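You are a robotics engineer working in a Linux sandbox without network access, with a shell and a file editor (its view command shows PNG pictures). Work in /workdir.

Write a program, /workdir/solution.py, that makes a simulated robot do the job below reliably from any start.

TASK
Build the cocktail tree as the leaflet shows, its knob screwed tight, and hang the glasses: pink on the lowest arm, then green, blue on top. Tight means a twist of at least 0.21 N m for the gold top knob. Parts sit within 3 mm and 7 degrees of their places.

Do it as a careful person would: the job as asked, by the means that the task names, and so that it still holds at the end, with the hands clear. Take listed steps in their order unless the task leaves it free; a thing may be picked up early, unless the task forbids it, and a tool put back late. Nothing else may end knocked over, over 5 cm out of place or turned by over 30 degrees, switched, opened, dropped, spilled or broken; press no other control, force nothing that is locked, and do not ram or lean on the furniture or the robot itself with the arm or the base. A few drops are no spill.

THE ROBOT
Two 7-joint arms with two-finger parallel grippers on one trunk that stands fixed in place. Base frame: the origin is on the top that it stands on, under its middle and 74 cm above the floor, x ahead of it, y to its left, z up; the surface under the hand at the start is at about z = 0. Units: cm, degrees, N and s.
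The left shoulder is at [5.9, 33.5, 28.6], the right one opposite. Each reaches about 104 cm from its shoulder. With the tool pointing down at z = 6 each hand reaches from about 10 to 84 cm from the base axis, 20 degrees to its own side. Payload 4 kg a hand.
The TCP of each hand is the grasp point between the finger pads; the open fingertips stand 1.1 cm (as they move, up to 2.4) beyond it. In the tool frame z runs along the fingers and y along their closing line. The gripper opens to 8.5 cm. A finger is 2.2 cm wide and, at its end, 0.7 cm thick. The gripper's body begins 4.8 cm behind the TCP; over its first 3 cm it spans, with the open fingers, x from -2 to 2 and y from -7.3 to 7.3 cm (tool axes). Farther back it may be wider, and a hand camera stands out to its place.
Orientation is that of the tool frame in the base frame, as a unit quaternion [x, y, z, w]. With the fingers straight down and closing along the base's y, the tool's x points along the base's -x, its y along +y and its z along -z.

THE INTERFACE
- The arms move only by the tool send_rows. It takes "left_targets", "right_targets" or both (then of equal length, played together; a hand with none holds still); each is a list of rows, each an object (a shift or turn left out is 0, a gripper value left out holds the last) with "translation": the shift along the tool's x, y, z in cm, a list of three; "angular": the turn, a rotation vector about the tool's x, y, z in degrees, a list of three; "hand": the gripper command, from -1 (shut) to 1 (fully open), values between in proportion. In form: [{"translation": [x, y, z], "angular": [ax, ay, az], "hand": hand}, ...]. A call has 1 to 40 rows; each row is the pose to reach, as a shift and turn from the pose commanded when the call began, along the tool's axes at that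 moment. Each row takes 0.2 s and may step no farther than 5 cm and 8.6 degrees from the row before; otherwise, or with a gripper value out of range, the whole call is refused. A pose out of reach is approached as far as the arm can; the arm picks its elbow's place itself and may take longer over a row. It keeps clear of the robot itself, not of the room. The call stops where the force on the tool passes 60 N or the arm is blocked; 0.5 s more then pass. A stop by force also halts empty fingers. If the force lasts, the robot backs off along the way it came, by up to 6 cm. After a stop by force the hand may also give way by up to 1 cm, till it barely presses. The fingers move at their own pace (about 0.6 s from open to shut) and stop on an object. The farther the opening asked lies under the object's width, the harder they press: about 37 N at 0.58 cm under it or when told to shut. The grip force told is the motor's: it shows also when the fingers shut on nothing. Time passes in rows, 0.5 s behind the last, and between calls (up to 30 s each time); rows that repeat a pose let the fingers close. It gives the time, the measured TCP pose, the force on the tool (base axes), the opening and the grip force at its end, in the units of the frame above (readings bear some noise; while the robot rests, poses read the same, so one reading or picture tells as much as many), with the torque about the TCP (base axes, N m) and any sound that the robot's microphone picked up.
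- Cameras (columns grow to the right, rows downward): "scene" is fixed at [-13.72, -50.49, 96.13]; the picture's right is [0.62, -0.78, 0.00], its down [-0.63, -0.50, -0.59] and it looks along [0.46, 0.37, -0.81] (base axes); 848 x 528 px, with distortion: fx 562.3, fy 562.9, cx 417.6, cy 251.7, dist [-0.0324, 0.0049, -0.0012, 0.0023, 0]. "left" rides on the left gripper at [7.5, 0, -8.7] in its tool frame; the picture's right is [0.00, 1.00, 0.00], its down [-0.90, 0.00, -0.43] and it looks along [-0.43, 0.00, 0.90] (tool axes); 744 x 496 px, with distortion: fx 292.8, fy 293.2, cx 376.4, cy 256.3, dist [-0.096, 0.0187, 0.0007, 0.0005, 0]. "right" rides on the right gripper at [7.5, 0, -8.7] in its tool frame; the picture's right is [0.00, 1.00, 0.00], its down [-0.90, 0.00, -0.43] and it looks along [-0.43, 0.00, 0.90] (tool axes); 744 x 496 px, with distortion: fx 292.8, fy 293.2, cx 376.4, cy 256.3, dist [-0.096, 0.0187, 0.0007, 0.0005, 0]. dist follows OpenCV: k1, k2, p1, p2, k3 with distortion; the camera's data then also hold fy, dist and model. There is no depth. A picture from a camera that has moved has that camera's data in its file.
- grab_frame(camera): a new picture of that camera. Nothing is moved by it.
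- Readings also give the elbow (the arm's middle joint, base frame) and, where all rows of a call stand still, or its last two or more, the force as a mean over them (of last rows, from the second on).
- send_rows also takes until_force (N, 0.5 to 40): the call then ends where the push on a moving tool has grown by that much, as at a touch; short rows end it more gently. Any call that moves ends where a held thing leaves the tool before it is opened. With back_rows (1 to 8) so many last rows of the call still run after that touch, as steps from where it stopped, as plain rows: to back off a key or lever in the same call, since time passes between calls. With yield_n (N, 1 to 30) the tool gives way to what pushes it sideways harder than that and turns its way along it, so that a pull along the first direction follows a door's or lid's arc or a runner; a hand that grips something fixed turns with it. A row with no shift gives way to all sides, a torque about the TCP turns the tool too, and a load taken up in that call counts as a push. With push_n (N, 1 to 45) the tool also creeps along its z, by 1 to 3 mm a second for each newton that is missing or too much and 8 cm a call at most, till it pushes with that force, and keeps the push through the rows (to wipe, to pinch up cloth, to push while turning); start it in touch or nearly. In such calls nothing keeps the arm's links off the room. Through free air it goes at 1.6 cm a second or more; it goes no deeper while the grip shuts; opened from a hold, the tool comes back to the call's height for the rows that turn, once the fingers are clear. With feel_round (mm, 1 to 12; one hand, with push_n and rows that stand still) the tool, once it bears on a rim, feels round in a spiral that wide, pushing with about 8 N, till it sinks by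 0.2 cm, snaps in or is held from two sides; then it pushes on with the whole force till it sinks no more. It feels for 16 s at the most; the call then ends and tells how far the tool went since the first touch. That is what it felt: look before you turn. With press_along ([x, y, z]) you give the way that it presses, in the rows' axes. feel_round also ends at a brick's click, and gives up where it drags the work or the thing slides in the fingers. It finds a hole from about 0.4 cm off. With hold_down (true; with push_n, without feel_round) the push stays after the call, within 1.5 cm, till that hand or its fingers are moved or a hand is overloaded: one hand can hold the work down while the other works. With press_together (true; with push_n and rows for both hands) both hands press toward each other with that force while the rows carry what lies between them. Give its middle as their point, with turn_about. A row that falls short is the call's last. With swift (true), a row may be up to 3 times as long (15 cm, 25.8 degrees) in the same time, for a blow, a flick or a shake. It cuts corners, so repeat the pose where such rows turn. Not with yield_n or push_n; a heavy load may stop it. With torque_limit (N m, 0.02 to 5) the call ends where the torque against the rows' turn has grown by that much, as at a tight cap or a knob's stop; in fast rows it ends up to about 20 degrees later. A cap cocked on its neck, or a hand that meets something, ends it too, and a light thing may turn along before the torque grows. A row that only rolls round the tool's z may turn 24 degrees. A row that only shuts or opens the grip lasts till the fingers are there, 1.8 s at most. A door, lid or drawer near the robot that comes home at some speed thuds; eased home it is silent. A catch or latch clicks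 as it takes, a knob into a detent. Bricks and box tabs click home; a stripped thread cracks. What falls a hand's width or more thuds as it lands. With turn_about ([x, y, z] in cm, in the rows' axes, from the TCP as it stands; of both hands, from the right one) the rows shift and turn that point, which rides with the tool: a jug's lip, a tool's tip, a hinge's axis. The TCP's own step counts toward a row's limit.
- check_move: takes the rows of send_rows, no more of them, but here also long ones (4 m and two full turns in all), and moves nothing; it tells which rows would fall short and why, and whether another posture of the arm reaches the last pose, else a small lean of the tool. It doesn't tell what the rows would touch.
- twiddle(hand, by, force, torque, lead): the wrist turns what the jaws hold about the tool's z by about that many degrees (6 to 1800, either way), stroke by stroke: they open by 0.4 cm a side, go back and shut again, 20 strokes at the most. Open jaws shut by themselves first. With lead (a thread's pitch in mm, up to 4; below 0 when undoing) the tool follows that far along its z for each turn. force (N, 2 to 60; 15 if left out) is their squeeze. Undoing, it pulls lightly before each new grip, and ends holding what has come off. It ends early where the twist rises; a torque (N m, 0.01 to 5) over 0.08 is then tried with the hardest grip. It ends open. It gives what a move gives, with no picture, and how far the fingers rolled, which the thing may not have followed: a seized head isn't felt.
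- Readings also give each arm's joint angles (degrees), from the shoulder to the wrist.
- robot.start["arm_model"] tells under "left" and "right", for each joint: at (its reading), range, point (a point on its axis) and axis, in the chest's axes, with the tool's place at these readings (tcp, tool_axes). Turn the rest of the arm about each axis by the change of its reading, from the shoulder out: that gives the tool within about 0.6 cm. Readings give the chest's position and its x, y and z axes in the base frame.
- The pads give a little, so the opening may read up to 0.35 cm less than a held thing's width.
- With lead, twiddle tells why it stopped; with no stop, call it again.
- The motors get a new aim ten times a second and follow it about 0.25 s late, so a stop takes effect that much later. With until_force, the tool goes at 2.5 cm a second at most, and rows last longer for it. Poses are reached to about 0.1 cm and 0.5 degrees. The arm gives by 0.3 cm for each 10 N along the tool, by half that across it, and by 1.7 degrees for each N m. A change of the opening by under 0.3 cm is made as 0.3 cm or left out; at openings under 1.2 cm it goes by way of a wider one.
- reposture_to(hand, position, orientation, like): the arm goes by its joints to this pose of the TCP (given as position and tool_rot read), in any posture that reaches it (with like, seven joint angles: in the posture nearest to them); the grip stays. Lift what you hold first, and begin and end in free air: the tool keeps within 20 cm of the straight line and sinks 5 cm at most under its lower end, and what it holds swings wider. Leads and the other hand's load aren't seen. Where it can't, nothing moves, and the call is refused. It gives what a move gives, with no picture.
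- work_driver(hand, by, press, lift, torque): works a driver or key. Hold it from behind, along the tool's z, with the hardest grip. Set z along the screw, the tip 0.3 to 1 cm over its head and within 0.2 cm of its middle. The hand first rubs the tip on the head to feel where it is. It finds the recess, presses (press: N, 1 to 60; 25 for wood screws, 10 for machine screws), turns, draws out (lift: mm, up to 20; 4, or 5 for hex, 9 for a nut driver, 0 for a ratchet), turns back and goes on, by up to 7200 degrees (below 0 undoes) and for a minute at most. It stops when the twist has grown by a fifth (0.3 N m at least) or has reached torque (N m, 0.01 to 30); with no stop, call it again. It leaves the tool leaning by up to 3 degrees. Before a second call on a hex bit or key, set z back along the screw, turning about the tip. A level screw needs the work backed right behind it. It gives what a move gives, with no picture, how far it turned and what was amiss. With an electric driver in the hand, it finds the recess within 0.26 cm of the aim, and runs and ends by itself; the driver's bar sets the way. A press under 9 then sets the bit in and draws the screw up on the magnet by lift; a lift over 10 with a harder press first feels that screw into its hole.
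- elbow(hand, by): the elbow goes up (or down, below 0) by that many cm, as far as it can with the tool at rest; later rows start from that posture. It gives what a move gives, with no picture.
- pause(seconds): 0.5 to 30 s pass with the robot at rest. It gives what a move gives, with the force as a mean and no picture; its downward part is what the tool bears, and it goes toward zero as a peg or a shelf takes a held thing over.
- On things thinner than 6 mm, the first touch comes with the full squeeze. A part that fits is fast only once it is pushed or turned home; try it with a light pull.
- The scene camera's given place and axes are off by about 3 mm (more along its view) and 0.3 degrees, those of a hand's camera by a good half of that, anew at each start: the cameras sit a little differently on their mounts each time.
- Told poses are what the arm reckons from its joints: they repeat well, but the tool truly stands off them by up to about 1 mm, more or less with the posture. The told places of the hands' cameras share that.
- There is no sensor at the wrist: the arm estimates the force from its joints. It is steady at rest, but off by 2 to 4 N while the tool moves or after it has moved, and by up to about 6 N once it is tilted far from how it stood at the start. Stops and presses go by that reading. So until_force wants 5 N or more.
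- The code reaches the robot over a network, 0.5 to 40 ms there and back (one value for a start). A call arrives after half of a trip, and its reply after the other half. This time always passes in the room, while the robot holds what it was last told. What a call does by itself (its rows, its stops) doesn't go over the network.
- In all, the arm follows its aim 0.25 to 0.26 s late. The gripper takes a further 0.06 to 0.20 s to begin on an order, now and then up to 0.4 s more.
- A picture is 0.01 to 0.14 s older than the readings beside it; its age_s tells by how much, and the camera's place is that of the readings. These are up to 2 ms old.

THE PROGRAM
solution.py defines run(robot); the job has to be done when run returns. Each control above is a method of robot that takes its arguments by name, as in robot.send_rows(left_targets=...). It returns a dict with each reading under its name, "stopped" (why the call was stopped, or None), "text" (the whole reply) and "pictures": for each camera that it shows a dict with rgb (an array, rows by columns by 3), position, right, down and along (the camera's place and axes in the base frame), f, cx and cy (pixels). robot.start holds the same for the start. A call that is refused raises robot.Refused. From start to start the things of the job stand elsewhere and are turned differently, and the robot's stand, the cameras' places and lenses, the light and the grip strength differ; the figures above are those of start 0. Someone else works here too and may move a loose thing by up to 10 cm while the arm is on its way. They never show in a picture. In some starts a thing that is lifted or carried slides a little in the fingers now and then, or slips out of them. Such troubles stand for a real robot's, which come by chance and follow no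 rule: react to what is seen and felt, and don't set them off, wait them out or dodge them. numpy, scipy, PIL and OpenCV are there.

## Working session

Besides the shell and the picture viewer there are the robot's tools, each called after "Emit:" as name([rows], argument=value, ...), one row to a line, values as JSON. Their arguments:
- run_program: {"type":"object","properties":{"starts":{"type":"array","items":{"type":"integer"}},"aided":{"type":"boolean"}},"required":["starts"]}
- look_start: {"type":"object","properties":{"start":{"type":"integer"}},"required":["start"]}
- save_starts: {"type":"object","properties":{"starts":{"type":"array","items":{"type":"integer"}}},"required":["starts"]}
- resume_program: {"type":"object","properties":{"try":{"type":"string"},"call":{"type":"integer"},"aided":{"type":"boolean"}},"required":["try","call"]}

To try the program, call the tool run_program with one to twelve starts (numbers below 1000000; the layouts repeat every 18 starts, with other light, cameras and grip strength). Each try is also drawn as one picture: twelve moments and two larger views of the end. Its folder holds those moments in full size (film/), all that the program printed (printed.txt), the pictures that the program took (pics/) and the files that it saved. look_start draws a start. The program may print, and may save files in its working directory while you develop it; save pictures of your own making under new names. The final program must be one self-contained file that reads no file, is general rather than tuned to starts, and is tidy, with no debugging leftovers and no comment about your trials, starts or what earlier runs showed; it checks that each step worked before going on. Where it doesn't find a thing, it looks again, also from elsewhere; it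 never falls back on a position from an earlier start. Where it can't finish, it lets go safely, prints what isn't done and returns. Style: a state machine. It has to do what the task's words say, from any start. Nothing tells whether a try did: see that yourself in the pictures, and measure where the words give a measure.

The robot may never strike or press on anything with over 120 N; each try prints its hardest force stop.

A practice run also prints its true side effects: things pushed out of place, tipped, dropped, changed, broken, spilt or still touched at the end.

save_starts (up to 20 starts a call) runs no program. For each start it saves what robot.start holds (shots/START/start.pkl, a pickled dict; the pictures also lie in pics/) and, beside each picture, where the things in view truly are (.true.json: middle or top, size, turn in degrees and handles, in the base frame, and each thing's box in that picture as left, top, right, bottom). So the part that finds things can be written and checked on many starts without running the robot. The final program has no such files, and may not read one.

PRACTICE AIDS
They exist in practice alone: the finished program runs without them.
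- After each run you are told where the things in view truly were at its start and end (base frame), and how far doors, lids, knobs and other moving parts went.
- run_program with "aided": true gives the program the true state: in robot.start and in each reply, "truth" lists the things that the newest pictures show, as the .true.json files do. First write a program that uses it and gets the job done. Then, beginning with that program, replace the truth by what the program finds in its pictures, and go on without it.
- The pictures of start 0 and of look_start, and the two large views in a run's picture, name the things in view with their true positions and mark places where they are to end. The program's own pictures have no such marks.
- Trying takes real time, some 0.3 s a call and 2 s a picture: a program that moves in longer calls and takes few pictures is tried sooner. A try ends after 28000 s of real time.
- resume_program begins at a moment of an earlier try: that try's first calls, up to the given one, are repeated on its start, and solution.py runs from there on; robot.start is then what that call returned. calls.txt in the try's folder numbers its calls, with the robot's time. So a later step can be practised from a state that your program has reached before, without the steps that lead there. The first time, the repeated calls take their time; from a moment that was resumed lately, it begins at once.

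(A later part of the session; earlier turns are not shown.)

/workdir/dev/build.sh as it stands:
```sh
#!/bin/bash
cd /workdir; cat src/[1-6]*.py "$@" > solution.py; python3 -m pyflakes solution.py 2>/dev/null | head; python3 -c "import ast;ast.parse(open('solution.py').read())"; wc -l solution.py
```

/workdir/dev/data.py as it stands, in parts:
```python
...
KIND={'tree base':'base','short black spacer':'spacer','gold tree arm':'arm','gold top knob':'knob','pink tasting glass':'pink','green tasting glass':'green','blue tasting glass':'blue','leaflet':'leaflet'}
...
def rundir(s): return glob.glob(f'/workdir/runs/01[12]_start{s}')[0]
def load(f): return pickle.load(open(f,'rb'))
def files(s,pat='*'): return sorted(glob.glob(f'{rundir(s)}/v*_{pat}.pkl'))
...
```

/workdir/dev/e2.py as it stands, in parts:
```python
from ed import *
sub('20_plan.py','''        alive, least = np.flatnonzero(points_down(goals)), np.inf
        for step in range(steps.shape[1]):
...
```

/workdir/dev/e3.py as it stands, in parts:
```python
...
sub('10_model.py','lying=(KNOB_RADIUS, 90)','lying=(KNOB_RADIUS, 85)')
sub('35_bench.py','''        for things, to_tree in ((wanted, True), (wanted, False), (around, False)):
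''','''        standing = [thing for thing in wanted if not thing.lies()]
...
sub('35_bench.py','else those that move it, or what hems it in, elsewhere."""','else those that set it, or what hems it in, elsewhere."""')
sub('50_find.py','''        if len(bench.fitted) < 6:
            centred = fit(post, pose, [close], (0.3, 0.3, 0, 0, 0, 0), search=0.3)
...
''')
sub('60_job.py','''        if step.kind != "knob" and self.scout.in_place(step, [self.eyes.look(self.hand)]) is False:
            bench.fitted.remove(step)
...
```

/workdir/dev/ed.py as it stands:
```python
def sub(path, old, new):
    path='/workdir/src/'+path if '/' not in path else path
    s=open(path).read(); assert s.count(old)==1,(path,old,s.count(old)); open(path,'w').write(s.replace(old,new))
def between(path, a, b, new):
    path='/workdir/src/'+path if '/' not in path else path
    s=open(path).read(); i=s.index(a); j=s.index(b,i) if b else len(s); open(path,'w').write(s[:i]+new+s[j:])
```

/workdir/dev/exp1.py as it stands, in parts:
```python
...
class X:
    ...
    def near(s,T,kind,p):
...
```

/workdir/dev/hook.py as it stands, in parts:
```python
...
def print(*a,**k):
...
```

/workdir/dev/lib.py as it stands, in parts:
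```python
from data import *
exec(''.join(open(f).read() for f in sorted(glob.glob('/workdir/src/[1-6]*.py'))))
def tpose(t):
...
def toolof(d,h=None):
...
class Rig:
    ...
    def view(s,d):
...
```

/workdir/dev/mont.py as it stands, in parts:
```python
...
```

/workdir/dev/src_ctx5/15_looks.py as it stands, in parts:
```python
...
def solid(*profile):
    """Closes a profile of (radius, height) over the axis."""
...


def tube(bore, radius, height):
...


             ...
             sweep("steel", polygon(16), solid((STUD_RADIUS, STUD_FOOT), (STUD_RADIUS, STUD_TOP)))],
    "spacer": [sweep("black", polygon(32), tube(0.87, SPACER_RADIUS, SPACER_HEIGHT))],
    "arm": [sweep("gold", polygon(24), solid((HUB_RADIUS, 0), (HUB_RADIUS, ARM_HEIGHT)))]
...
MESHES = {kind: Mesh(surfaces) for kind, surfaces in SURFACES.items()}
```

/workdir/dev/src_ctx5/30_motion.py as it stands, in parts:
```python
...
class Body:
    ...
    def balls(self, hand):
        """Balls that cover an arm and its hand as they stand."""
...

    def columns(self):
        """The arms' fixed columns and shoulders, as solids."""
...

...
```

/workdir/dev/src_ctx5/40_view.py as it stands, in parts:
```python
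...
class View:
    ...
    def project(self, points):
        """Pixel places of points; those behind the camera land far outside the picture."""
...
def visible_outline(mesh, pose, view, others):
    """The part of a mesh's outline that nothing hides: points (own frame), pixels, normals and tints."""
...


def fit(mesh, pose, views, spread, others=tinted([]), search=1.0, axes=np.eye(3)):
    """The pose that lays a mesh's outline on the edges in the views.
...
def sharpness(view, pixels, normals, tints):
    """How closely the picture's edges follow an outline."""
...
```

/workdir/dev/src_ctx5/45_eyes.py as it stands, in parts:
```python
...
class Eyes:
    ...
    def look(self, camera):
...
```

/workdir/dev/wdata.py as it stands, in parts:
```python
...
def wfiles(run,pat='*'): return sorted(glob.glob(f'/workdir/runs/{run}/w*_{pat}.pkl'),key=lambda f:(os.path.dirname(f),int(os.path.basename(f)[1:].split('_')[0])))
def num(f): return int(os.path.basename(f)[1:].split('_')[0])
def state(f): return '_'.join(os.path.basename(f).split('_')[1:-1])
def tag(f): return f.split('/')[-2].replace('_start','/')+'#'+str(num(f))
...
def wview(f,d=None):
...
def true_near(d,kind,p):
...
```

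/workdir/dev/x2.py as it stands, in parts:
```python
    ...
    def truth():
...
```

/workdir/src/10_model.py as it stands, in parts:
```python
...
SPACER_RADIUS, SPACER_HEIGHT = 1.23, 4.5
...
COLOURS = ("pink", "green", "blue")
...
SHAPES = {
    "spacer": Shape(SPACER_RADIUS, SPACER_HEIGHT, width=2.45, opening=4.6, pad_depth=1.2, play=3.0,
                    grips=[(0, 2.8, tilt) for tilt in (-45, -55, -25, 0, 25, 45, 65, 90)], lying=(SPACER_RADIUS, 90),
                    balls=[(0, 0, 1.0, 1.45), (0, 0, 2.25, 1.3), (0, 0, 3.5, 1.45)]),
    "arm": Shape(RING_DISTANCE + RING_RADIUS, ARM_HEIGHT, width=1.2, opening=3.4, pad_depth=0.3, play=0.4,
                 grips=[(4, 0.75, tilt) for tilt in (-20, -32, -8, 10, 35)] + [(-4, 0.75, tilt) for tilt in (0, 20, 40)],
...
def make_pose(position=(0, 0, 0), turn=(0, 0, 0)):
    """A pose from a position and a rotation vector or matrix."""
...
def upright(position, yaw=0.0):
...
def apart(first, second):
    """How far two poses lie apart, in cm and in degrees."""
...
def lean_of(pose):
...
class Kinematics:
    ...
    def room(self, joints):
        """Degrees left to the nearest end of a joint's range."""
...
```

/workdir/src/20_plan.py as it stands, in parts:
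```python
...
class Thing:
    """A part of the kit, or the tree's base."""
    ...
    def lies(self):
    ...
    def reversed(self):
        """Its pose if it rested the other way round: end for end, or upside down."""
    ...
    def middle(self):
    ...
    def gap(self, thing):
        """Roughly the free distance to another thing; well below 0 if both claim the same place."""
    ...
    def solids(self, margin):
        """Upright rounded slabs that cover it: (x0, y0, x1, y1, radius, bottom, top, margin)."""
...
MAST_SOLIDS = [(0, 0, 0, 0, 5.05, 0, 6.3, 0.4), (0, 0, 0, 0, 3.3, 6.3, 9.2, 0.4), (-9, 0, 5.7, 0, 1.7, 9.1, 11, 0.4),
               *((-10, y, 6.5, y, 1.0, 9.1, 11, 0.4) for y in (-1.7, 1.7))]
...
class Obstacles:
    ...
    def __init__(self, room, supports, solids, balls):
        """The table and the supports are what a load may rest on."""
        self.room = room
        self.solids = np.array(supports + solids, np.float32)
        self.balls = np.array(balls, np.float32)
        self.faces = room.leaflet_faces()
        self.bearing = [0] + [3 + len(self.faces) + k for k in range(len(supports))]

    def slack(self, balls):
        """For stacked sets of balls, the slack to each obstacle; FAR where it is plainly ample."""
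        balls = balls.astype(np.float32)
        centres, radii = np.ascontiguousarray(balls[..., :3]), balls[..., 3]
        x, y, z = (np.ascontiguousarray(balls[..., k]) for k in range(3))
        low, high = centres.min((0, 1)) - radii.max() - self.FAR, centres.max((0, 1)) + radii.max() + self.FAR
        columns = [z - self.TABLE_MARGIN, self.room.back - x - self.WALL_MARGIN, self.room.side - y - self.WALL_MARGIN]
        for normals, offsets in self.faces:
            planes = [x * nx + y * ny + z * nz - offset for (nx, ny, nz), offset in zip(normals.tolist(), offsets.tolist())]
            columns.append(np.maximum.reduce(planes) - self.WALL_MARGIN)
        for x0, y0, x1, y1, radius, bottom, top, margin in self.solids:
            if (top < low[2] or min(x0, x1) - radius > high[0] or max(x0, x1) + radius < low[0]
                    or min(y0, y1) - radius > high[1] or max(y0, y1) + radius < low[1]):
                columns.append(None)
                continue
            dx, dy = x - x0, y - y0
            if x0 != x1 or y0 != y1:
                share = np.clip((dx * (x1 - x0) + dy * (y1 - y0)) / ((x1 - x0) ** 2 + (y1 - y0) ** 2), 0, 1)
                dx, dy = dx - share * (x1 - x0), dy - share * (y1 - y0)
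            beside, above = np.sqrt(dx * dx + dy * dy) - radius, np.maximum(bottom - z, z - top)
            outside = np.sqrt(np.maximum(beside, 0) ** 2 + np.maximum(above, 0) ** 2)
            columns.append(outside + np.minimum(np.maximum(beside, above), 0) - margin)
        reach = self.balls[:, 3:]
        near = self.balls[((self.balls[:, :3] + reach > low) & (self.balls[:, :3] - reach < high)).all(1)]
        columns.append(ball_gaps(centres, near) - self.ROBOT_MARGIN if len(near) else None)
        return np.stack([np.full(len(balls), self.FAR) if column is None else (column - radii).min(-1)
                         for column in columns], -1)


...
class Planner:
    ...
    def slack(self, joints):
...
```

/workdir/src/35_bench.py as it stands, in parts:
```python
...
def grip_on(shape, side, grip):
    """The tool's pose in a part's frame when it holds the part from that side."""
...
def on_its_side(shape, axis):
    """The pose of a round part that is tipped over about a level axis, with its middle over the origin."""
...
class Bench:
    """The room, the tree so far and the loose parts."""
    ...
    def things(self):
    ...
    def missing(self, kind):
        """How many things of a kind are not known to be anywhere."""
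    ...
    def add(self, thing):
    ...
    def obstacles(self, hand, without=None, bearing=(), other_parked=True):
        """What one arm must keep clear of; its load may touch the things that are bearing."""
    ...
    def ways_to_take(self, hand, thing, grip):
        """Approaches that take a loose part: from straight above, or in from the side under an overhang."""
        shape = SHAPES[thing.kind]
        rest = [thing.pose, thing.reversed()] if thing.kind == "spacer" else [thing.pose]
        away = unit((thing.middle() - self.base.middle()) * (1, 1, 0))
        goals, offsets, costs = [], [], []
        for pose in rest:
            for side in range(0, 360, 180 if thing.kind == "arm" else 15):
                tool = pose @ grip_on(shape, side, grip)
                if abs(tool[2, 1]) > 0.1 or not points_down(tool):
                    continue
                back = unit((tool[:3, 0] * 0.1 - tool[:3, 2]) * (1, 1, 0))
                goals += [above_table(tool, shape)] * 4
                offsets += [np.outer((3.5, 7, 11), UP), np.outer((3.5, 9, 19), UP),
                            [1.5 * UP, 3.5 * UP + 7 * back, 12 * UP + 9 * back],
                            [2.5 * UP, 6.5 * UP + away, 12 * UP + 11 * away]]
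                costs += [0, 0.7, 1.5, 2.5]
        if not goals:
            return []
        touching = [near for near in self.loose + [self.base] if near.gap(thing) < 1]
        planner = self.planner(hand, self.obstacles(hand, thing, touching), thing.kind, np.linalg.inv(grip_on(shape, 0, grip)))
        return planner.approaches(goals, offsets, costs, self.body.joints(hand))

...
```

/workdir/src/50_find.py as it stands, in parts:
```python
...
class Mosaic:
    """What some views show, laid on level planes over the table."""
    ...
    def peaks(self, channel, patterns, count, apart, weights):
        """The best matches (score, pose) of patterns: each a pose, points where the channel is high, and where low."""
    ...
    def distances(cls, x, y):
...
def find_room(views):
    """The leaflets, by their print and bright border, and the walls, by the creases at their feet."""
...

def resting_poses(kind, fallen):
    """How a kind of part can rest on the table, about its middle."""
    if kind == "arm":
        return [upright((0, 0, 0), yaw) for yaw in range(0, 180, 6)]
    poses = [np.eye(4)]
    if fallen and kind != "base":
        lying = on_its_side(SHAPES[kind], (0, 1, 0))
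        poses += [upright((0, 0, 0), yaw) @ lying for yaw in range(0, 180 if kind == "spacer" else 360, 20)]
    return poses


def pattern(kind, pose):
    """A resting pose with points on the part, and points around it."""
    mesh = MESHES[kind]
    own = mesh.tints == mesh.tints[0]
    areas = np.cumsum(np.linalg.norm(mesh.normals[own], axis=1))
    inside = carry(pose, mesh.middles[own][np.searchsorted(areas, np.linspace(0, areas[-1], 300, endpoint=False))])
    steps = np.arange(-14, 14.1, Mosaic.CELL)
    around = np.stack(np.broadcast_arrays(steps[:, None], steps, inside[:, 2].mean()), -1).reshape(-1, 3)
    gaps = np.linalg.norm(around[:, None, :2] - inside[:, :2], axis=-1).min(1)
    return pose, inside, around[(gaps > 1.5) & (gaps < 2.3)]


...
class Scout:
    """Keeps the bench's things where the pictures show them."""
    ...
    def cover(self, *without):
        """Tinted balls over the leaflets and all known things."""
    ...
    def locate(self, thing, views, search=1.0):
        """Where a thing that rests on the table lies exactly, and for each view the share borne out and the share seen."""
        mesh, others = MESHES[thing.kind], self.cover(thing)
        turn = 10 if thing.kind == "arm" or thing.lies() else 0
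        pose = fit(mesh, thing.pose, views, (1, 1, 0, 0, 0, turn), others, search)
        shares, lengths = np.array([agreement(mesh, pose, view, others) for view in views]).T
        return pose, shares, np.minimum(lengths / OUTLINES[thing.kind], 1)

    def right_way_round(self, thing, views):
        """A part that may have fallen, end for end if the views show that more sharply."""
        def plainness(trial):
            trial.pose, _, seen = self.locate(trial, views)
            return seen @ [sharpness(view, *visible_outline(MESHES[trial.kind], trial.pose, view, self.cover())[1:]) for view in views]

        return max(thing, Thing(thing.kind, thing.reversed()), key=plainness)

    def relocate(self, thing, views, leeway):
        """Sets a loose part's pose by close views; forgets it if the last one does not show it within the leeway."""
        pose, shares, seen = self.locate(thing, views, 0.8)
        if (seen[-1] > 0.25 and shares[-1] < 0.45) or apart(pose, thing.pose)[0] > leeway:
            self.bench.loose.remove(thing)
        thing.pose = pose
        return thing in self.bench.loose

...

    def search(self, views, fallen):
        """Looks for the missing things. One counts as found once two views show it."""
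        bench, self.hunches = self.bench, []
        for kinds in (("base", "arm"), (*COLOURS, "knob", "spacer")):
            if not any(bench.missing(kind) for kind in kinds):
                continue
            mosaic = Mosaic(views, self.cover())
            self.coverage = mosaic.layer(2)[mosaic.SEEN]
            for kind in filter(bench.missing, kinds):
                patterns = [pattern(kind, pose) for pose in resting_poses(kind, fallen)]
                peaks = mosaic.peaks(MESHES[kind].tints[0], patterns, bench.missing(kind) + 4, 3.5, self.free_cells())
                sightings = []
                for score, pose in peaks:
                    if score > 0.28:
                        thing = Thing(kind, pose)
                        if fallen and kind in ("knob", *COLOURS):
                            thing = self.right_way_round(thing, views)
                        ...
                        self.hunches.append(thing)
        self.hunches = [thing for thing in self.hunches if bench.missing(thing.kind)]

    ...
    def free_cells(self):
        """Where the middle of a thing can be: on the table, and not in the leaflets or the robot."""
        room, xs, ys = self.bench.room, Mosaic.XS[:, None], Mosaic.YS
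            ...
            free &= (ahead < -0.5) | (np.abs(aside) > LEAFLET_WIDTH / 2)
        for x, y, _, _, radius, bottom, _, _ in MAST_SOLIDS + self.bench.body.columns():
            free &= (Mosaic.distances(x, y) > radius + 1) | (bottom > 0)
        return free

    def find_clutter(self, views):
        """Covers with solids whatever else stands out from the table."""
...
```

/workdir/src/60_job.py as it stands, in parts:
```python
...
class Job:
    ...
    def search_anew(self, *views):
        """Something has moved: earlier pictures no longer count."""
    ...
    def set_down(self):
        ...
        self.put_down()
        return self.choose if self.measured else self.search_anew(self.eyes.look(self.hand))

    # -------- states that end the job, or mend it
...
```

View /workdir/pics/a.png

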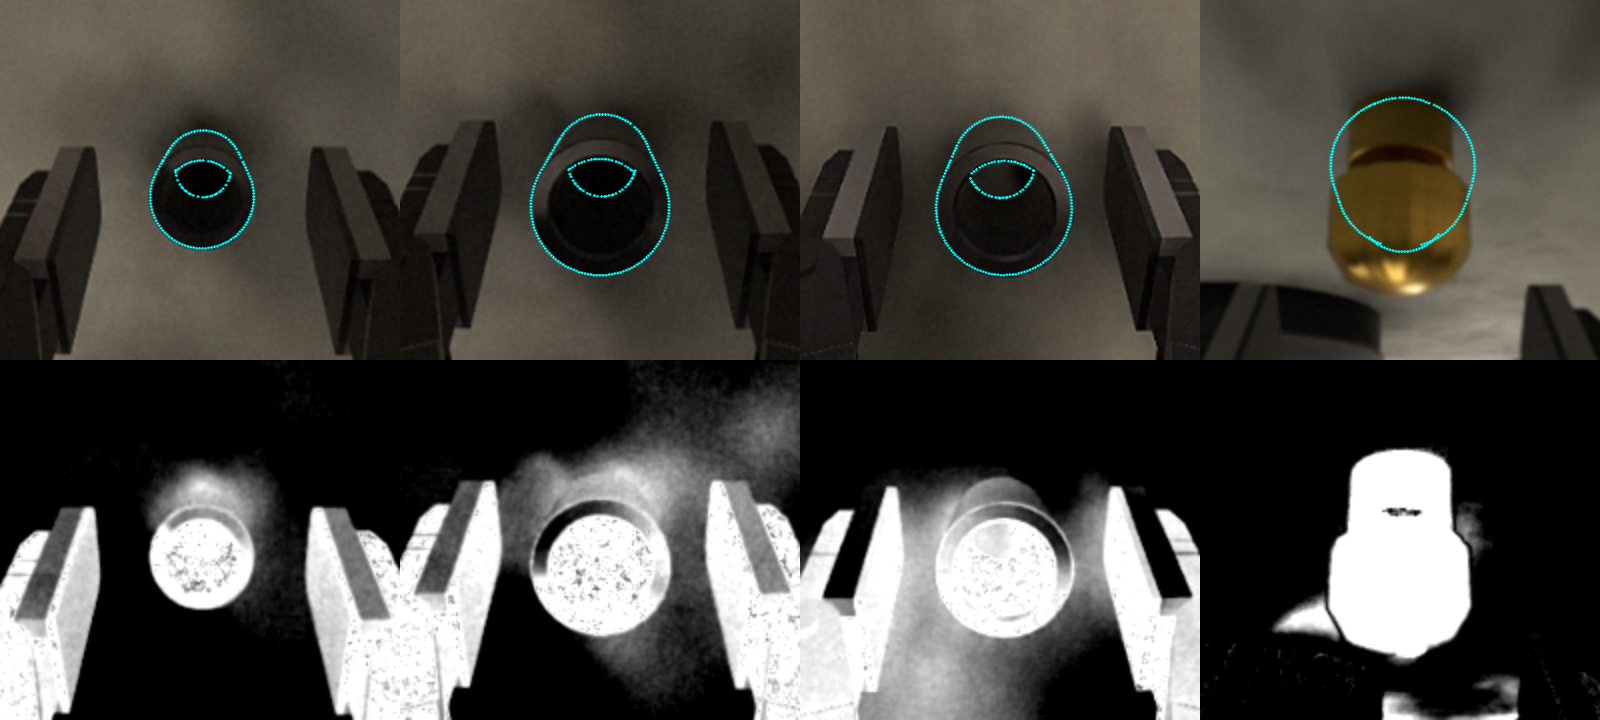

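```bash
cd /workdir/dev; cat > e4.py <<'E'
from ed import *
sub('15_looks.py','tube(0.87, SPACER_RADIUS, SPACER_HEIGHT))]','solid((SPACER_RADIUS, 0), (SPACER_RADIUS, SPACER_HEIGHT)))]')
between('50_find.py','def resting_poses','def pattern','''def resting_poses(kind, fallen):
    """The ways in which a kind of part can rest on the table: for each, its poses with the middle over the origin."""
    if kind == "arm":
        return [[upright((0, 0, 0), yaw) for yaw in range(0, 180, 6)]]
    if kind == "base" or not fallen:
        return [[np.eye(4)]]
    lying = on_its_side(SHAPES[kind], (0, 1, 0))
    return [[np.eye(4)], [upright((0, 0, 0), yaw) @ lying for yaw in range(0, 180 if kind == "spacer" else 360, 20)]]


''')
between('50_find.py','    def right_way_round','    def relocate','')
sub('50_find.py','''        pose = fit(mesh, thing.pose, views, (1, 1, 0, 0, 0, turn), others, search)
''','''        rocking = 10 if thing.kind == "knob" and lean_of(thing.pose) > 30 else 0
        pose = fit(mesh, thing.pose, views, (1, 1, 0, rocking, rocking, turn), others, search)
''')
between('50_find.py','''                patterns = [pattern(kind, pose) for pose in resting''','''        self.hunches = [thing for thing in self.hunches if''','''                for thing, sure in self.sightings(kind, mosaic, views, fallen):
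                    rivals = bench.things() + [hunch for hunch in self.hunches if hunch.kind == kind]
                    if not bench.missing(kind) or any(thing.gap(rival) < -1.2 for rival in rivals):
                        continue
                    if sure:
                        bench.add(thing)
                    else:
                        self.hunches.append(thing)
''')
sub('50_find.py','''    def search(self, views, fallen):
        """Looks for the missing things. One counts as found once two views show it."""
''','''    def sightings(self, kind, mosaic, views, fallen):
        """What may be things of a kind, the plainest first, and for each whether two views make it sure."""
        mesh, others, found = MESHES[kind], self.cover(), []
        for poses in resting_poses(kind, fallen):
            patterns = [pattern(kind, pose) for pose in poses]
            for score, pose in mosaic.peaks(mesh.tints[0], patterns, self.bench.missing(kind) + 4, 3.5, self.free_cells()):
                guesses = [Thing(kind, pose)] if score > 0.28 else []
                if fallen and kind in ("knob", *COLOURS):
                    guesses += [Thing(kind, guess.reversed()) for guess in guesses]
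                for thing in guesses:
                    thing.pose, shares, seen = self.locate(thing, views)
                    evidence, sights = seen @ (shares - 0.5), seen @ (shares > 0.65)
                    plainness = seen @ [sharpness(view, *visible_outline(mesh, thing.pose, view, others)[1:]) for view in views]
                    if evidence > 0.05:
                        found.append((evidence + plainness, thing, score > 0.42 and sights > 1.3 and evidence > 0.27 * sights))
        return [(thing, sure) for _, thing, sure in sorted(found, key=lambda entry: -entry[0])]

    def search(self, views, fallen):
        """Looks for the missing things."""
''')
E
python3 e4.py; ls; cat > v11.py <<'E'
from wdata import *
import random,collections,sys,time
random.seed(int(sys.argv[1])); N=int(sys.argv[2]); C=collections.Counter(); T=0
def cls(t): return 'up' if t<20 else 'lie' if t<140 else 'ud'
runs=sorted(os.path.basename(r) for r in glob.glob('/workdir/runs/0[12][1239]_*') if glob.glob(r+'/w*pkl'))
cases=[]
for run in runs:
    fs=wfiles(run)
    for i,f in enumerate(fs):
        if state(f) in('approach','grip') and i>1:
            sc=[g for g in fs[max(0,i-3):i] if g.endswith('scene.pkl')]
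            if sc: cases.append((f,sc[-1]))
random.shuffle(cases); n=collections.Counter()
for f,g in cases:
    d=load(f)
    if not d['truth']: continue
    tool=toolof(d); tr=min((t for t in d['truth'] if t['name'] in KIND),key=lambda t:np.linalg.norm(np.array(t['centre'][:2])-tool[:2,3]),default=None)
    if not tr or KIND[tr['name']] in('arm','base') or np.linalg.norm(np.array(tr['centre'][:2])-tool[:2,3])>4: continue
    kind=KIND[tr['name']]; c=cls(tr['tilt']); c='up' if kind=='spacer' and c=='ud' else c; key=(kind if kind not in COLOURS else 'glass',c)
    if n[key]>=N: continue
    vs,_,ds=wview(g); ts=true_near(ds,kind,np.array(tr['centre']))
    if not ts or np.linalg.norm(np.array(ts['centre'])-tr['centre'])>0.5: continue
    n[key]+=1
    v,s,d=wview(f,d); b=s.bench
    b.loose=[t for t in b.loose if np.linalg.norm(t.middle()-tr['centre'])>3]; old=list(b.loose)
    if b.missing(kind)<1: continue
    t0=time.time(); s.search([v,vs],True); T+=time.time()-t0
    new=[(t,'sure') for t in b.loose if t not in old and t.kind==kind]+[(t,'hunch') for t in s.hunches if t.kind==kind]
    hit=[(t,w) for t,w in new if np.linalg.norm(t.middle()-tr['centre'])<2.5]
    res=(hit[0][1],cls(lean_of(hit[0][0].pose))) if hit else ('none','')
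    C[key+res]+=1
    if res[1]!=c or abs(lean_of(hit[0][0].pose)-tr['tilt'])%180>12: print(tag(f),state(f),key,res,tr['tilt'],hit and round(lean_of(hit[0][0].pose)))
for k in sorted(C): print(k,C[k])
print(T/sum(C.values()))
E
timeout 550 python3 v11.py 0 22
```

```text
base0.py
build.sh
data.py
dbg1.py
diag.py
e1.py
e2.py
e3.py
e4.py
ed.py
exp1.py
hook.py
ins.py
k0.py
lg.sh
lib.py
mont.py
plantest.py
rect.py
run2.py
run3.py
show.py
solution_ctx4.py
src_ctx4
src_ctx5
stressA.py
stressB.py
t1.py
t10.py
t11.py
t12.py
t13.py
t14.py
t2.py
t3.py
t4.py
t5.py
t6.py
t7.py
t8.py
t9.py
truth.py
u1.py
u10.py
u11.py
u2.py
u3.py
u4.py
u5.py
u6.py
u7.py
u8.py
u9.py
v1.py
v10.py
v2.py
v3.py
v4.py
v5.py
v6.py
v7.py
v8.py
v9.py
wdata.py
x1.py
x2.pyTraceback (most recent call last):
  File "/workdir/dev/v11.py", line 17, in <module>
    tool=toolof(d); tr=min((t for t in d['truth'] if t['name'] in KIND),key=lambda t:np.linalg.norm(np.array(t['centre'][:2])-tool[:2,3]),default=None)
  File "/workdir/dev/lib.py", line 6, in toolof
    h=h or d['cam']; r=d['reading']; return make_pose(r[h+'_position'],Rotation.from_quat(r[h+'_tool_rot']).as_matrix())
                                                      ~^^^^^^^^^^^^^^^
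KeyError: 'scene_position'
```

```bash
cd /workdir/dev; sed -i "s/if state(f) in('approach','grip') and i>1:/if state(f) in('approach','grip') and i>1 and not f.endswith('scene.pkl'):/" v11.py; timeout 550 python3 v11.py 0 22
```

```text
022/7#241 approach ('spacer', 'lie') ('hunch', 'up') 90 0
021/0#159 grip ('spacer', 'lie') ('none', '') 90 []
022/0#426 grip ('knob', 'lie') ('hunch', 'lie') 90 103
022/7#238 approach ('spacer', 'lie') ('hunch', 'up') 90 0
023/15#277 approach ('spacer', 'lie') ('hunch', 'up') 90 0
021/0#152 approach ('spacer', 'lie') ('none', '') 90 []
021/11#204 approach ('spacer', 'lie') ('none', '') 90 []
('glass', 'lie', 'hunch', 'lie') 6
('glass', 'lie', 'sure', 'lie') 16
('glass', 'up', 'hunch', 'up') 5
('glass', 'up', 'sure', 'up') 17
('knob', 'lie', 'hunch', 'lie') 4
('knob', 'lie', 'sure', 'lie') 18
('knob', 'ud', 'hunch', 'ud') 3
('knob', 'ud', 'sure', 'ud') 9
('knob', 'up', 'hunch', 'up') 5
('knob', 'up', 'sure', 'up') 17
('spacer', 'lie', 'hunch', 'lie') 3
('spacer', 'lie', 'hunch', 'up') 3
('spacer', 'lie', 'none', '') 3
('spacer', 'lie', 'sure', 'lie') 13
('spacer', 'up', 'hunch', 'up') 9
('spacer', 'up', 'sure', 'up') 13
1.5941338770919375
```

```bash
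cd /workdir/dev; cat data.py | head -30; grep -l "find_room" *.py; cat > v12.py <<'E'
from wdata import *
ims=[]
for run,n in (('022_start7',238),('021_start0',152),('023_start15',277),('021_start11',204)):
    fs=wfiles(run); i=[k for k,f in enumerate(fs) if num(f)==n][0]; f=fs[i]; g=[g for g in fs[:i] if g.endswith('scene.pkl')][-1]
    vs,_,_=wview(g); v,s,d=wview(f); tool=toolof(d); b=s.bench
    tr=true_near(d,'spacer',tool[:3,3]); b.loose=[t for t in b.loose if np.linalg.norm(t.middle()-tr['centre'])>3]
    m=Mosaic([v,vs],s.cover()); print(tag(f),tr['centre'],b.missing('spacer'))
    for poses in resting_poses('spacer',True):
        pk=m.peaks(0,[pattern('spacer',p) for p in poses],5,3.5,s.free_cells())
        print('  ',[(round(float(sc),2),Thing('spacer',p).middle()[:2].round(0).tolist()) for sc,p in pk])
    col=[]
    for w,r in((v,100),(vs,33)):
        c=w.project(np.array(tr['centre'])).astype(int); box=(max(c[0]-r,0),max(c[1]-r,0),c[0]+r,c[1]+r)
        col.append(cv2.resize(w.rgb[box[1]:box[3],box[0]:box[2],::-1],(300,300)))
    ims.append(np.vstack(col))
cv2.imwrite('/workdir/pics/a.png',np.hstack(ims))
E
python3 v12.py
```

```text
import glob,pickle,json,sys,os,time
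import numpy as np,cv2
sys.path.insert(0,'/workdir/dev')
from mont import mont
KIND={'tree base':'base','short black spacer':'spacer','gold tree arm':'arm','gold top knob':'knob','pink tasting glass':'pink','green tasting glass':'green','blue tasting glass':'blue','leaflet':'leaflet'}
np.set_printoptions(precision=2,suppress=True,linewidth=180)
def rundir(s): return glob.glob(f'/workdir/runs/01[12]_start{s}')[0]
def load(f): return pickle.load(open(f,'rb'))
def files(s,pat='*'): return sorted(glob.glob(f'{rundir(s)}/v*_{pat}.pkl'))
def truth(s):
    T=json.load(open(rundir(s)+'/truth.json'))
    for f in files(s): T+=load(f)['truth'] or []
    out=[]
    for t in T:
        if t['name'] in KIND and not any(o['name']==t['name'] and np.linalg.norm(np.subtract(o['centre'],t['centre']))<0.5 for o in out): out.append(t)
    return out
plantest.py
solution_ctx4.py
t7.py
t9.py
022/7#238 [17.6, -2.2, 1.3] 1
   [(0.54, [18.0, -2.0]), (0.51, [14.0, 22.0]), (0.43, [15.0, 28.0]), (0.37, [18.0, 17.0]), (0.36, [24.0, 18.0])]
   [(0.64, [24.0, 19.0]), (0.6, [20.0, 18.0]), (0.58, [26.0, 25.0]), (0.54, [14.0, 24.0]), (0.54, [17.0, 18.0])]
021/0#152 [29.1, -11.7, 1.3] 1
   [(0.53, [13.0, -38.0]), (0.51, [44.0, -5.0]), (0.44, [29.0, -12.0]), (0.37, [48.0, 3.0]), (0.24, [46.0, -2.0])]
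   [(0.57, [44.0, -4.0]), (0.48, [29.0, -12.0]), (0.41, [13.0, -38.0]), (0.38, [46.0, -2.0]), (0.27, [40.0, -5.0])]
023/15#277 [46.2, -13.3, 1.3] 1
   [(0.41, [46.0, -14.0]), (0.4, [31.0, 2.0]), (0.33, [27.0, -8.0]), (0.3, [48.0, -22.0]), (0.3, [37.0, -72.0])]
   [(0.53, [26.0, -8.0]), (0.52, [21.0, 1.0]), (0.52, [31.0, -6.0]), (0.51, [30.0, 2.0]), (0.5, [21.0, -4.0])]
021/11#204 [17.9, -40.2, 1.3] 1
   [(0.43, [30.0, -20.0]), (0.4, [28.0, -24.0]), (0.39, [34.0, -19.0]), (0.39, [18.0, -40.0]), (0.29, [37.0, -30.0])]
   [(0.6, [29.0, -26.0]), (0.58, [34.0, -20.0]), (0.56, [30.0, -22.0]), (0.56, [30.0, -29.0]), (0.54, [38.0, -30.0])]
```

View /workdir/pics/a.png

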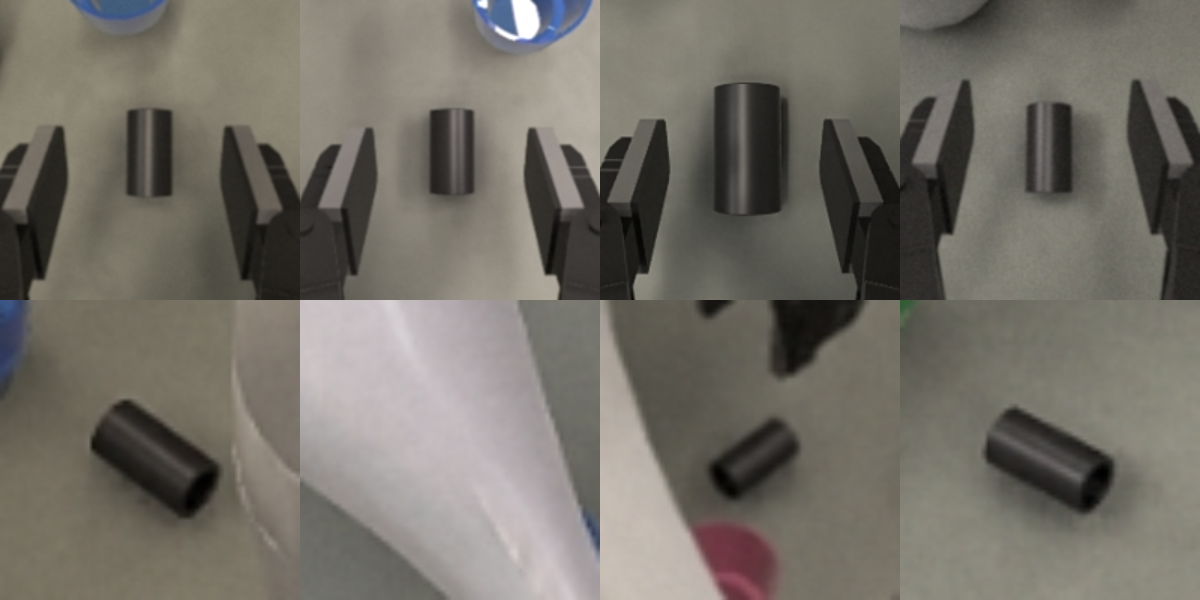

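```bash
cd /workdir/dev; cat > e5.py <<'E'
from ed import *
sub('50_find.py','''"""Where the middle of a thing can be: on the table, and not in the leaflets or the robot."""''','''"""Where the middle of a thing can be: on the table, and not in the leaflets, the robot or a known thing."""''')
sub('50_find.py','''        for x, y, _, _, radius, bottom, _, _ in MAST_SOLIDS + self.bench.body.columns():
            free &= (Mosaic.distances(x, y) > radius + 1) | (bottom > 0)
''','''        known = [solid for thing in self.bench.things() for solid in thing.solids(0)]
        for x, y, _, _, radius, bottom, _, _ in MAST_SOLIDS + self.bench.body.columns() + known:
            if bottom < 0.5:
                free &= Mosaic.distances(x, y) > radius + 0.7
''')
sub('50_find.py','''        mesh, others, found = MESHES[kind], self.cover(), []
''','''        mesh, others, free, found = MESHES[kind], self.cover(), self.free_cells(), []
''')
sub('50_find.py','self.bench.missing(kind) + 4, 3.5, self.free_cells()):','self.bench.missing(kind) + 4, 3.5, free):')
sub('50_find.py','''        if (seen[-1] > 0.25 and shares[-1] < 0.45) or''','''        least = 0.3 if thing.kind == "spacer" else 0.5      # black stands out little from its own shadow
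        if (seen[-1] > 0.25 and shares[-1] < least) or''')
sub('20_plan.py','''        self.bearing = [0] + [3 + len(self.faces) + k for k in range(len(supports))]
''','''        self.bearing = [0] + [3 + len(self.faces) + k for k in range(len(supports))]
        self.leeway = np.zeros(4 + len(self.faces) + len(self.solids))

    def allow(self, balls):
        """Cuts the margins of the walls and leaflets down to what a part that rests against them leaves."""
        walls = slice(1, 3 + len(self.faces))
        self.leeway[walls] = np.maximum(0.3 - self.slack(balls[None])[0, walls], 0)
''')
sub('20_plan.py','''                         for column in columns], -1)
''','''                         for column in columns], -1) + self.leeway
''')
sub('35_bench.py','''        touching = [near for near in self.loose + [self.base] if near.gap(thing) < 1]
        planner = self.planner(hand, self.obstacles(hand, thing, touching), thing.kind, np.linalg.inv(grip_on(shape, 0, grip)))
''','''        obstacles = self.obstacles(hand, thing, [near for near in self.loose + [self.base] if near.gap(thing) < 1])
        obstacles.allow(thing.cover()[:, :4])
        planner = self.planner(hand, obstacles, thing.kind, np.linalg.inv(grip_on(shape, 0, grip)))
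''')
sub('60_job.py','''        return self.choose if self.measured else self.search_anew(self.eyes.look(self.hand))
''','''        if self.measured:
            return self.choose
        self.bench.loose.pop()      # after a setback it may not stand as planned
        return self.search_anew(self.eyes.look(self.hand))
''')
E
python3 e5.py; python3 v1.py | grep "^{"; timeout 550 python3 v11.py 0 22; cat t9.py
```

```text
{('l', 0): 0, ('l', -20): 0, ('l', 20): 0, ('l', -42): 0, ('l', 42): 0, ('l', 65): 26, ('l', 90): 12, ('l', 125): 0, ('r', 0): 0, ('r', -20): 0, ('r', 20): 0, ('r', -42): 0, ('r', 42): 0, ('r', 65): 20, ('r', 90): 15, ('r', 125): 0}
{('l', 0): 0, ('l', -20): 0, ('l', 20): 0, ('l', -42): 24, ('l', 42): 24, ('l', 65): 0, ('l', 90): 0, ('l', 125): 0, ('r', 0): 0, ('r', -20): 0, ('r', 20): 0, ('r', -42): 15, ('r', 42): 15, ('r', 65): 0, ('r', 90): 0, ('r', 125): 0}
021/0#159 grip ('spacer', 'lie') ('none', '') 90 []
022/0#426 grip ('knob', 'lie') ('hunch', 'lie') 90 103
023/15#277 approach ('spacer', 'lie') ('hunch', 'up') 90 0
021/0#152 approach ('spacer', 'lie') ('none', '') 90 []
('glass', 'lie', 'hunch', 'lie') 6
('glass', 'lie', 'sure', 'lie') 16
('glass', 'up', 'hunch', 'up') 5
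('glass', 'up', 'sure', 'up') 17
('knob', 'lie', 'hunch', 'lie') 4
('knob', 'lie', 'sure', 'lie') 18
('knob', 'ud', 'hunch', 'ud') 3
('knob', 'ud', 'sure', 'ud') 9
('knob', 'up', 'hunch', 'up') 5
('knob', 'up', 'sure', 'up') 17
('spacer', 'lie', 'hunch', 'lie') 3
('spacer', 'lie', 'hunch', 'up') 1
('spacer', 'lie', 'none', '') 2
('spacer', 'lie', 'sure', 'lie') 16
('spacer', 'up', 'hunch', 'up') 10
('spacer', 'up', 'sure', 'up') 12
1.5168400390280619
from lib import *
ims=[]
for s in map(int,sys.argv[1:]):
    rig=Rig(load(rundir(s)+'/start.pkl')); 
    V=[rig.view(load(f)) for f in files(s,'A_*')+files(s,'B_[lr]*')]; t=time.time()
    b=Bench(rig.body); b.room=find_room(V); sc=Scout(b); sc.log=[]; sc.search(V,False); sc.find_clutter(V)
    T=[tpose(t) for t in truth(s) if t['name']!='leaflet']
    def err(kind,p): return min([np.linalg.norm(q[:2,3]-p[:2]) for k,q in T if k==kind])
    E=[err(t.kind,t.middle()) for t in b.things()]
    good=[l for l in sc.log if err(l[0],l[1])<1.2 and l[5]]; bad=[l for l in sc.log if err(l[0],l[1])>=1.2]
    f=lambda l:f'{l[0]}({l[1][0]:.0f},{l[1][1]:.0f}) s{l[2]:.2f} e{l[3]:.2f} n{l[4]:.1f}'
    print(s,len(E),f'maxerr {max(E):.2f} {time.time()-t:.0f}s miss',[(k,q[:2,3]) for k,q in T if not any(x.kind==k and np.linalg.norm(x.middle()[:2]-q[:2,3])<1.2 for x in b.things())],'hunch',[(h.kind,h.middle()[:2].round()) for h in sc.hunches],'| weakest',f(min(good,key=lambda l:l[3])),'| false',[f(l) for l in sorted(bad,key=lambda l:-l[3])[:2]])
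    al=[]
    for fn in files(s,'*hover*')+files(s,'post*')+files(s,'P_scene'):
        L=list(b.loose); 
        if not sc.check(rig.view(load(fn))): al.append((os.path.basename(fn)[5:-4],[(x.kind,x.middle()[:2].round()) for x in L if x not in b.loose]))
        b.loose=L
    if al: print('   alarms',al)
    v=V[4]; im=v.rgb[...,::-1].copy()
    for c in b.room.clutter: cv2.circle(im,tuple(v.project(np.array([c[0],c[1],1.])).astype(int).tolist()),6,(0,0,255),1)
    ims.append(im[:330]); near=[c[:2] for c in b.room.clutter if c[1]>min(L[1,3] for L in b.room.leaflets[:2])+14]
    if near: print('   clutter',np.array(near).tolist())
mont(ims,f'/workdir/pics/m{sys.argv[1]}.png',3,0.7)
```

```bash
cd /workdir/dev; cat > v13.py <<'E'
from lib import *
for s in map(int,sys.argv[1:]):
    rig=Rig(load(rundir(s)+'/start.pkl')); 
    V=[rig.view(load(f)) for f in files(s,'A_*')+files(s,'B_[lr]*')]; t=time.time()
    b=Bench(rig.body); b.room=find_room(V); sc=Scout(b); sc.search(V,False); sc.find_clutter(V)
    T=[tpose(t) for t in truth(s) if t['name']!='leaflet']
    def err(kind,p): return min([np.linalg.norm(q[:2,3]-p[:2]) for k,q in T if k==kind])
    E=[err(t.kind,t.middle()) for t in b.things()]
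    print(s,len(E),f'maxerr {max(E):.2f} {time.time()-t:.0f}s miss',[(k,q[:2,3]) for k,q in T if not any(x.kind==k and np.linalg.norm(x.middle()[:2]-q[:2,3])<1.2 for x in b.things())],'hunch',[(h.kind,h.middle()[:2].round()) for h in sc.hunches],len(b.room.clutter),flush=True)
E
(timeout 500 python3 v13.py $(seq 18 26) > /tmp/o1 2>&1 &  timeout 500 python3 v13.py $(seq 27 35) > /tmp/o2 2>&1; wait); cat /tmp/o1 /tmp/o2
cat > v14.py <<'E'
from wdata import *
import collections
R=collections.defaultdict(list)
for f in wfiles('0[12][1239]_*','grip_[lr]*'):
    v,s,d=wview(f); tool=toolof(d); t=min(s.bench.loose,key=lambda t:np.linalg.norm(t.middle()[:2]-(tool@make_pose((0,0,1)))[:2,3])-4*(t.kind=='arm'))
    if t.kind!='spacer' or t.lies(): continue
    tr=true_near(d,t.kind,t.middle())
    if not tr or np.linalg.norm(t.middle()-tr['centre'])>0.8: continue
    p,sh,se=s.locate(t,[v],0.8); R[t.kind].append((float(sh[0]),float(apart(p,t.pose)[0]),tag(f)))
for k in R: print(k,len(R[k]),[(round(a,2),round(b,2),c) for a,b,c in sorted(R[k])[:6]],max(r[1] for r in R[k]))
E
python3 v14.py
```

```text
18 12 maxerr 0.14 9s miss [('base', array([42.7,  1.8])), ('green', array([ 28.9, -49.3]))] hunch [('base', array([43.,  2.])), ('green', array([ 29., -49.]))] 39
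19 12 maxerr 0.30 9s miss [('base', array([26.5, 45.5])), ('spacer', array([ 5.9, 46. ]))] hunch [('base', array([27., 45.])), ('spacer', array([ 38., -24.])), ('spacer', array([ 6., 46.]))] 35
20 14 maxerr 0.22 8s miss [] hunch [] 20
21 14 maxerr 0.29 8s miss [] hunch [] 17
22 13 maxerr 0.26 8s miss [('base', array([36.6, 22.9]))] hunch [('base', array([37., 23.]))] 38
23 10 maxerr 0.27 8s miss [('base', array([29.6, 31.8])), ('arm', array([ 7.7, 50.1])), ('spacer', array([ 5.6, 13.4])), ('blue', array([8. , 6.8]))] hunch [('base', array([29., 32.])), ('arm', array([ 8., 50.])), ('blue', array([8., 7.])), ('spacer', array([ 42., -39.]))] 38
24 14 maxerr 0.30 8s miss [] hunch [] 15
25 14 maxerr 0.21 8s miss [] hunch [] 20
26 13 maxerr 0.15 8s miss [('base', array([ 48.3, -16.7]))] hunch [('base', array([ 48., -17.]))] 26
27 13 maxerr 0.15 9s miss [('blue', array([ 28.8, -57.3]))] hunch [('blue', array([ 29., -57.]))] 23
28 14 maxerr 0.52 8s miss [] hunch [] 17
29 14 maxerr 0.30 8s miss [] hunch [] 20
30 13 maxerr 0.18 8s miss [('base', array([36.5, 23.9]))] hunch [('base', array([37., 24.]))] 37
31 14 maxerr 0.34 8s miss [] hunch [] 18
32 14 maxerr 0.14 8s miss [] hunch [] 19
33 14 maxerr 0.41 8s miss [] hunch [] 15
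34 14 maxerr 0.29 8s miss [] hunch [] 20
35 13 maxerr 0.17 8s miss [('base', array([29.4, 29.6]))] hunch [('base', array([29., 29.]))] 38Traceback (most recent call last):
  File "/workdir/dev/v14.py", line 5, in <module>
    v,s,d=wview(f); tool=toolof(d); t=min(s.bench.loose,key=lambda t:np.linalg.norm(t.middle()[:2]-(tool@make_pose((0,0,1)))[:2,3])-4*(t.kind=='arm'))
                                      ~~~^^^^^^^^^^^^^^^^^^^^^^^^^^^^^^^^^^^^^^^^^^^^^^^^^^^^^^^^^^^^^^^^^^^^^^^^^^^^^^^^^^^^^^^^^^^^^^^^^^^^^^^^^^^^^
ValueError: min() iterable argument is empty
```

```bash
cd /workdir/dev; sed 's#/workdir/src/#/workdir/dev/src_ctx5/#' lib.py > lib_old.py; sed 's/from lib import/from lib_old import/' v13.py > /tmp/v13o.py; cp /tmp/v13o.py v13o.py; (timeout 500 python3 v13o.py 18 19 22 23 > /tmp/o1 2>&1 &  timeout 500 python3 v13o.py 26 27 30 35 > /tmp/o2 2>&1; wait); cat /tmp/o1 /tmp/o2 | cut -c1-200; grep -h -m1 "missing" ../runs/019_*/log.txt | cut -c1-160; sed -i 's/v,s,d=wview(f); tool=toolof(d); t=min/v,s,d=wview(f); tool=toolof(d)\n    if not s.bench.loose: continue\n    t=min/' v14.py; python3 v14.py
```

```text
18 14 maxerr 0.24 9s miss [] hunch [] 17
19 13 maxerr 0.32 8s miss [('spacer', array([ 5.9, 46. ]))] hunch [('spacer', array([ 38., -24.])), ('spacer', array([ 6., 46.]))] 17
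22 14 maxerr 0.26 8s miss [] hunch [] 20
23 11 maxerr 0.27 8s miss [('arm', array([ 7.7, 50.1])), ('spacer', array([ 5.6, 13.4])), ('blue', array([8. , 6.8]))] hunch [('arm', array([ 8., 50.])), ('blue', array([8., 7.])), ('blue', array([8.,
26 14 maxerr 0.15 8s miss [] hunch [] 14
27 14 maxerr 0.15 8s miss [] hunch [] 20
30 14 maxerr 0.18 8s miss [] hunch [] 18
35 14 maxerr 0.17 8s miss [] hunch [] 21
   9.3   missing [] hunches [] loose []
   9.3   missing ['pink'] hunches [('pink', array([ 10.35, -18.82,   3.3 ]))] loose []
   8.9   missing ['knob'] hunches [('knob', array([ 18.16, -20.52,   2.15]))] loose []
   9.1   missing [] hunches [] loose []
   9.0   missing [] hunches [] loose []
   8.9   missing [] hunches [] loose []
   8.9   missing [] hunches [] loose []
   9.2   missing [] hunches [] loose []
   9.4   missing [] hunches [] loose []
   8.5   missing [] hunches [] loose []
   9.1   missing [] hunches [] loose []
   8.6   missing [] hunches [] loose []
spacer 96 [(0.62, 0.04, '023/12#190'), (0.62, 0.17, '022/9#179'), (0.64, 0.02, '019/12#95'), (0.64, 0.05, '023/12#222'), (0.81, 0.08, '023/2#110'), (0.82, 0.05, '019/12#254')] 0.3081281684830829
```

```bash
cd /workdir/dev; rm v13o.py; python3 - <<'E'
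from ed import *
sub('50_find.py','''                        found.append((evidence + plainness, thing, score > 0.42 and sights > 1.3 and evidence > 0.27 * sights))
''','''                        sure = score > 0.42 and sights > 1.3 and evidence > 0.27 * sights
                        found.append((score + evidence + plainness, thing, sure))
''')
E
(timeout 500 python3 v13.py $(seq 18 26) > /tmp/o1 2>&1 &  timeout 500 python3 v13.py $(seq 27 35) > /tmp/o2 2>&1; wait); cat /tmp/o1 /tmp/o2 | cut -c1-200; timeout 300 python3 v11.py 1 22
```

```text
18 14 maxerr 0.14 9s miss [] hunch [] 17
19 13 maxerr 0.32 9s miss [('spacer', array([ 5.9, 46. ]))] hunch [('spacer', array([ 6., 46.])), ('spacer', array([ 38., -24.])), ('spacer', array([ 37., -36.]))] 17
20 14 maxerr 0.22 8s miss [] hunch [] 20
21 14 maxerr 0.29 8s miss [] hunch [] 17
22 14 maxerr 0.26 8s miss [] hunch [] 20
23 11 maxerr 0.27 8s miss [('arm', array([ 7.7, 50.1])), ('spacer', array([ 5.6, 13.4])), ('blue', array([8. , 6.8]))] hunch [('arm', array([ 8., 50.])), ('blue', array([8., 7.])), ('spacer', array([ 
24 14 maxerr 0.30 8s miss [] hunch [] 15
25 14 maxerr 0.21 8s miss [] hunch [] 20
26 14 maxerr 0.15 8s miss [] hunch [] 14
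27 14 maxerr 0.15 9s miss [] hunch [] 20
28 14 maxerr 0.52 9s miss [] hunch [] 17
29 14 maxerr 0.30 8s miss [] hunch [] 20
30 14 maxerr 0.18 9s miss [] hunch [] 18
31 14 maxerr 0.34 8s miss [] hunch [] 18
32 14 maxerr 0.14 8s miss [] hunch [] 19
33 14 maxerr 0.41 8s miss [] hunch [] 15
34 14 maxerr 0.29 8s miss [] hunch [] 20
35 14 maxerr 0.17 8s miss [] hunch [] 21
023/15#279 grip ('spacer', 'lie') ('none', '') 90 []
021/2#40 approach ('spacer', 'up') ('hunch', 'lie') 0 90
021/5#126 grip ('spacer', 'lie') ('none', '') 90 []
023/15#277 approach ('spacer', 'lie') ('hunch', 'up') 90 0
021/0#152 approach ('spacer', 'lie') ('none', '') 90 []
022/0#426 grip ('knob', 'lie') ('hunch', 'lie') 90 103
('glass', 'lie', 'hunch', 'lie') 4
('glass', 'lie', 'sure', 'lie') 18
('glass', 'up', 'hunch', 'up') 5
('glass', 'up', 'sure', 'up') 17
('knob', 'lie', 'hunch', 'lie') 6
('knob', 'lie', 'sure', 'lie') 16
('knob', 'ud', 'hunch', 'ud') 3
('knob', 'ud', 'sure', 'ud') 9
('knob', 'up', 'hunch', 'up') 6
('knob', 'up', 'sure', 'up') 16
('spacer', 'lie', 'hunch', 'lie') 4
('spacer', 'lie', 'hunch', 'up') 1
('spacer', 'lie', 'none', '') 3
('spacer', 'lie', 'sure', 'lie') 14
('spacer', 'up', 'hunch', 'lie') 1
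('spacer', 'up', 'hunch', 'up') 10
('spacer', 'up', 'sure', 'up') 11
1.451229128572676
```

```bash
cd /workdir; dev/build.sh dev/hook.py; df -h /workdir | tail -1; du -sh runs
```

```text
1998 solution.py
/dev/vda        252G  8.9G   73G  11% /
7.4G	runs
```

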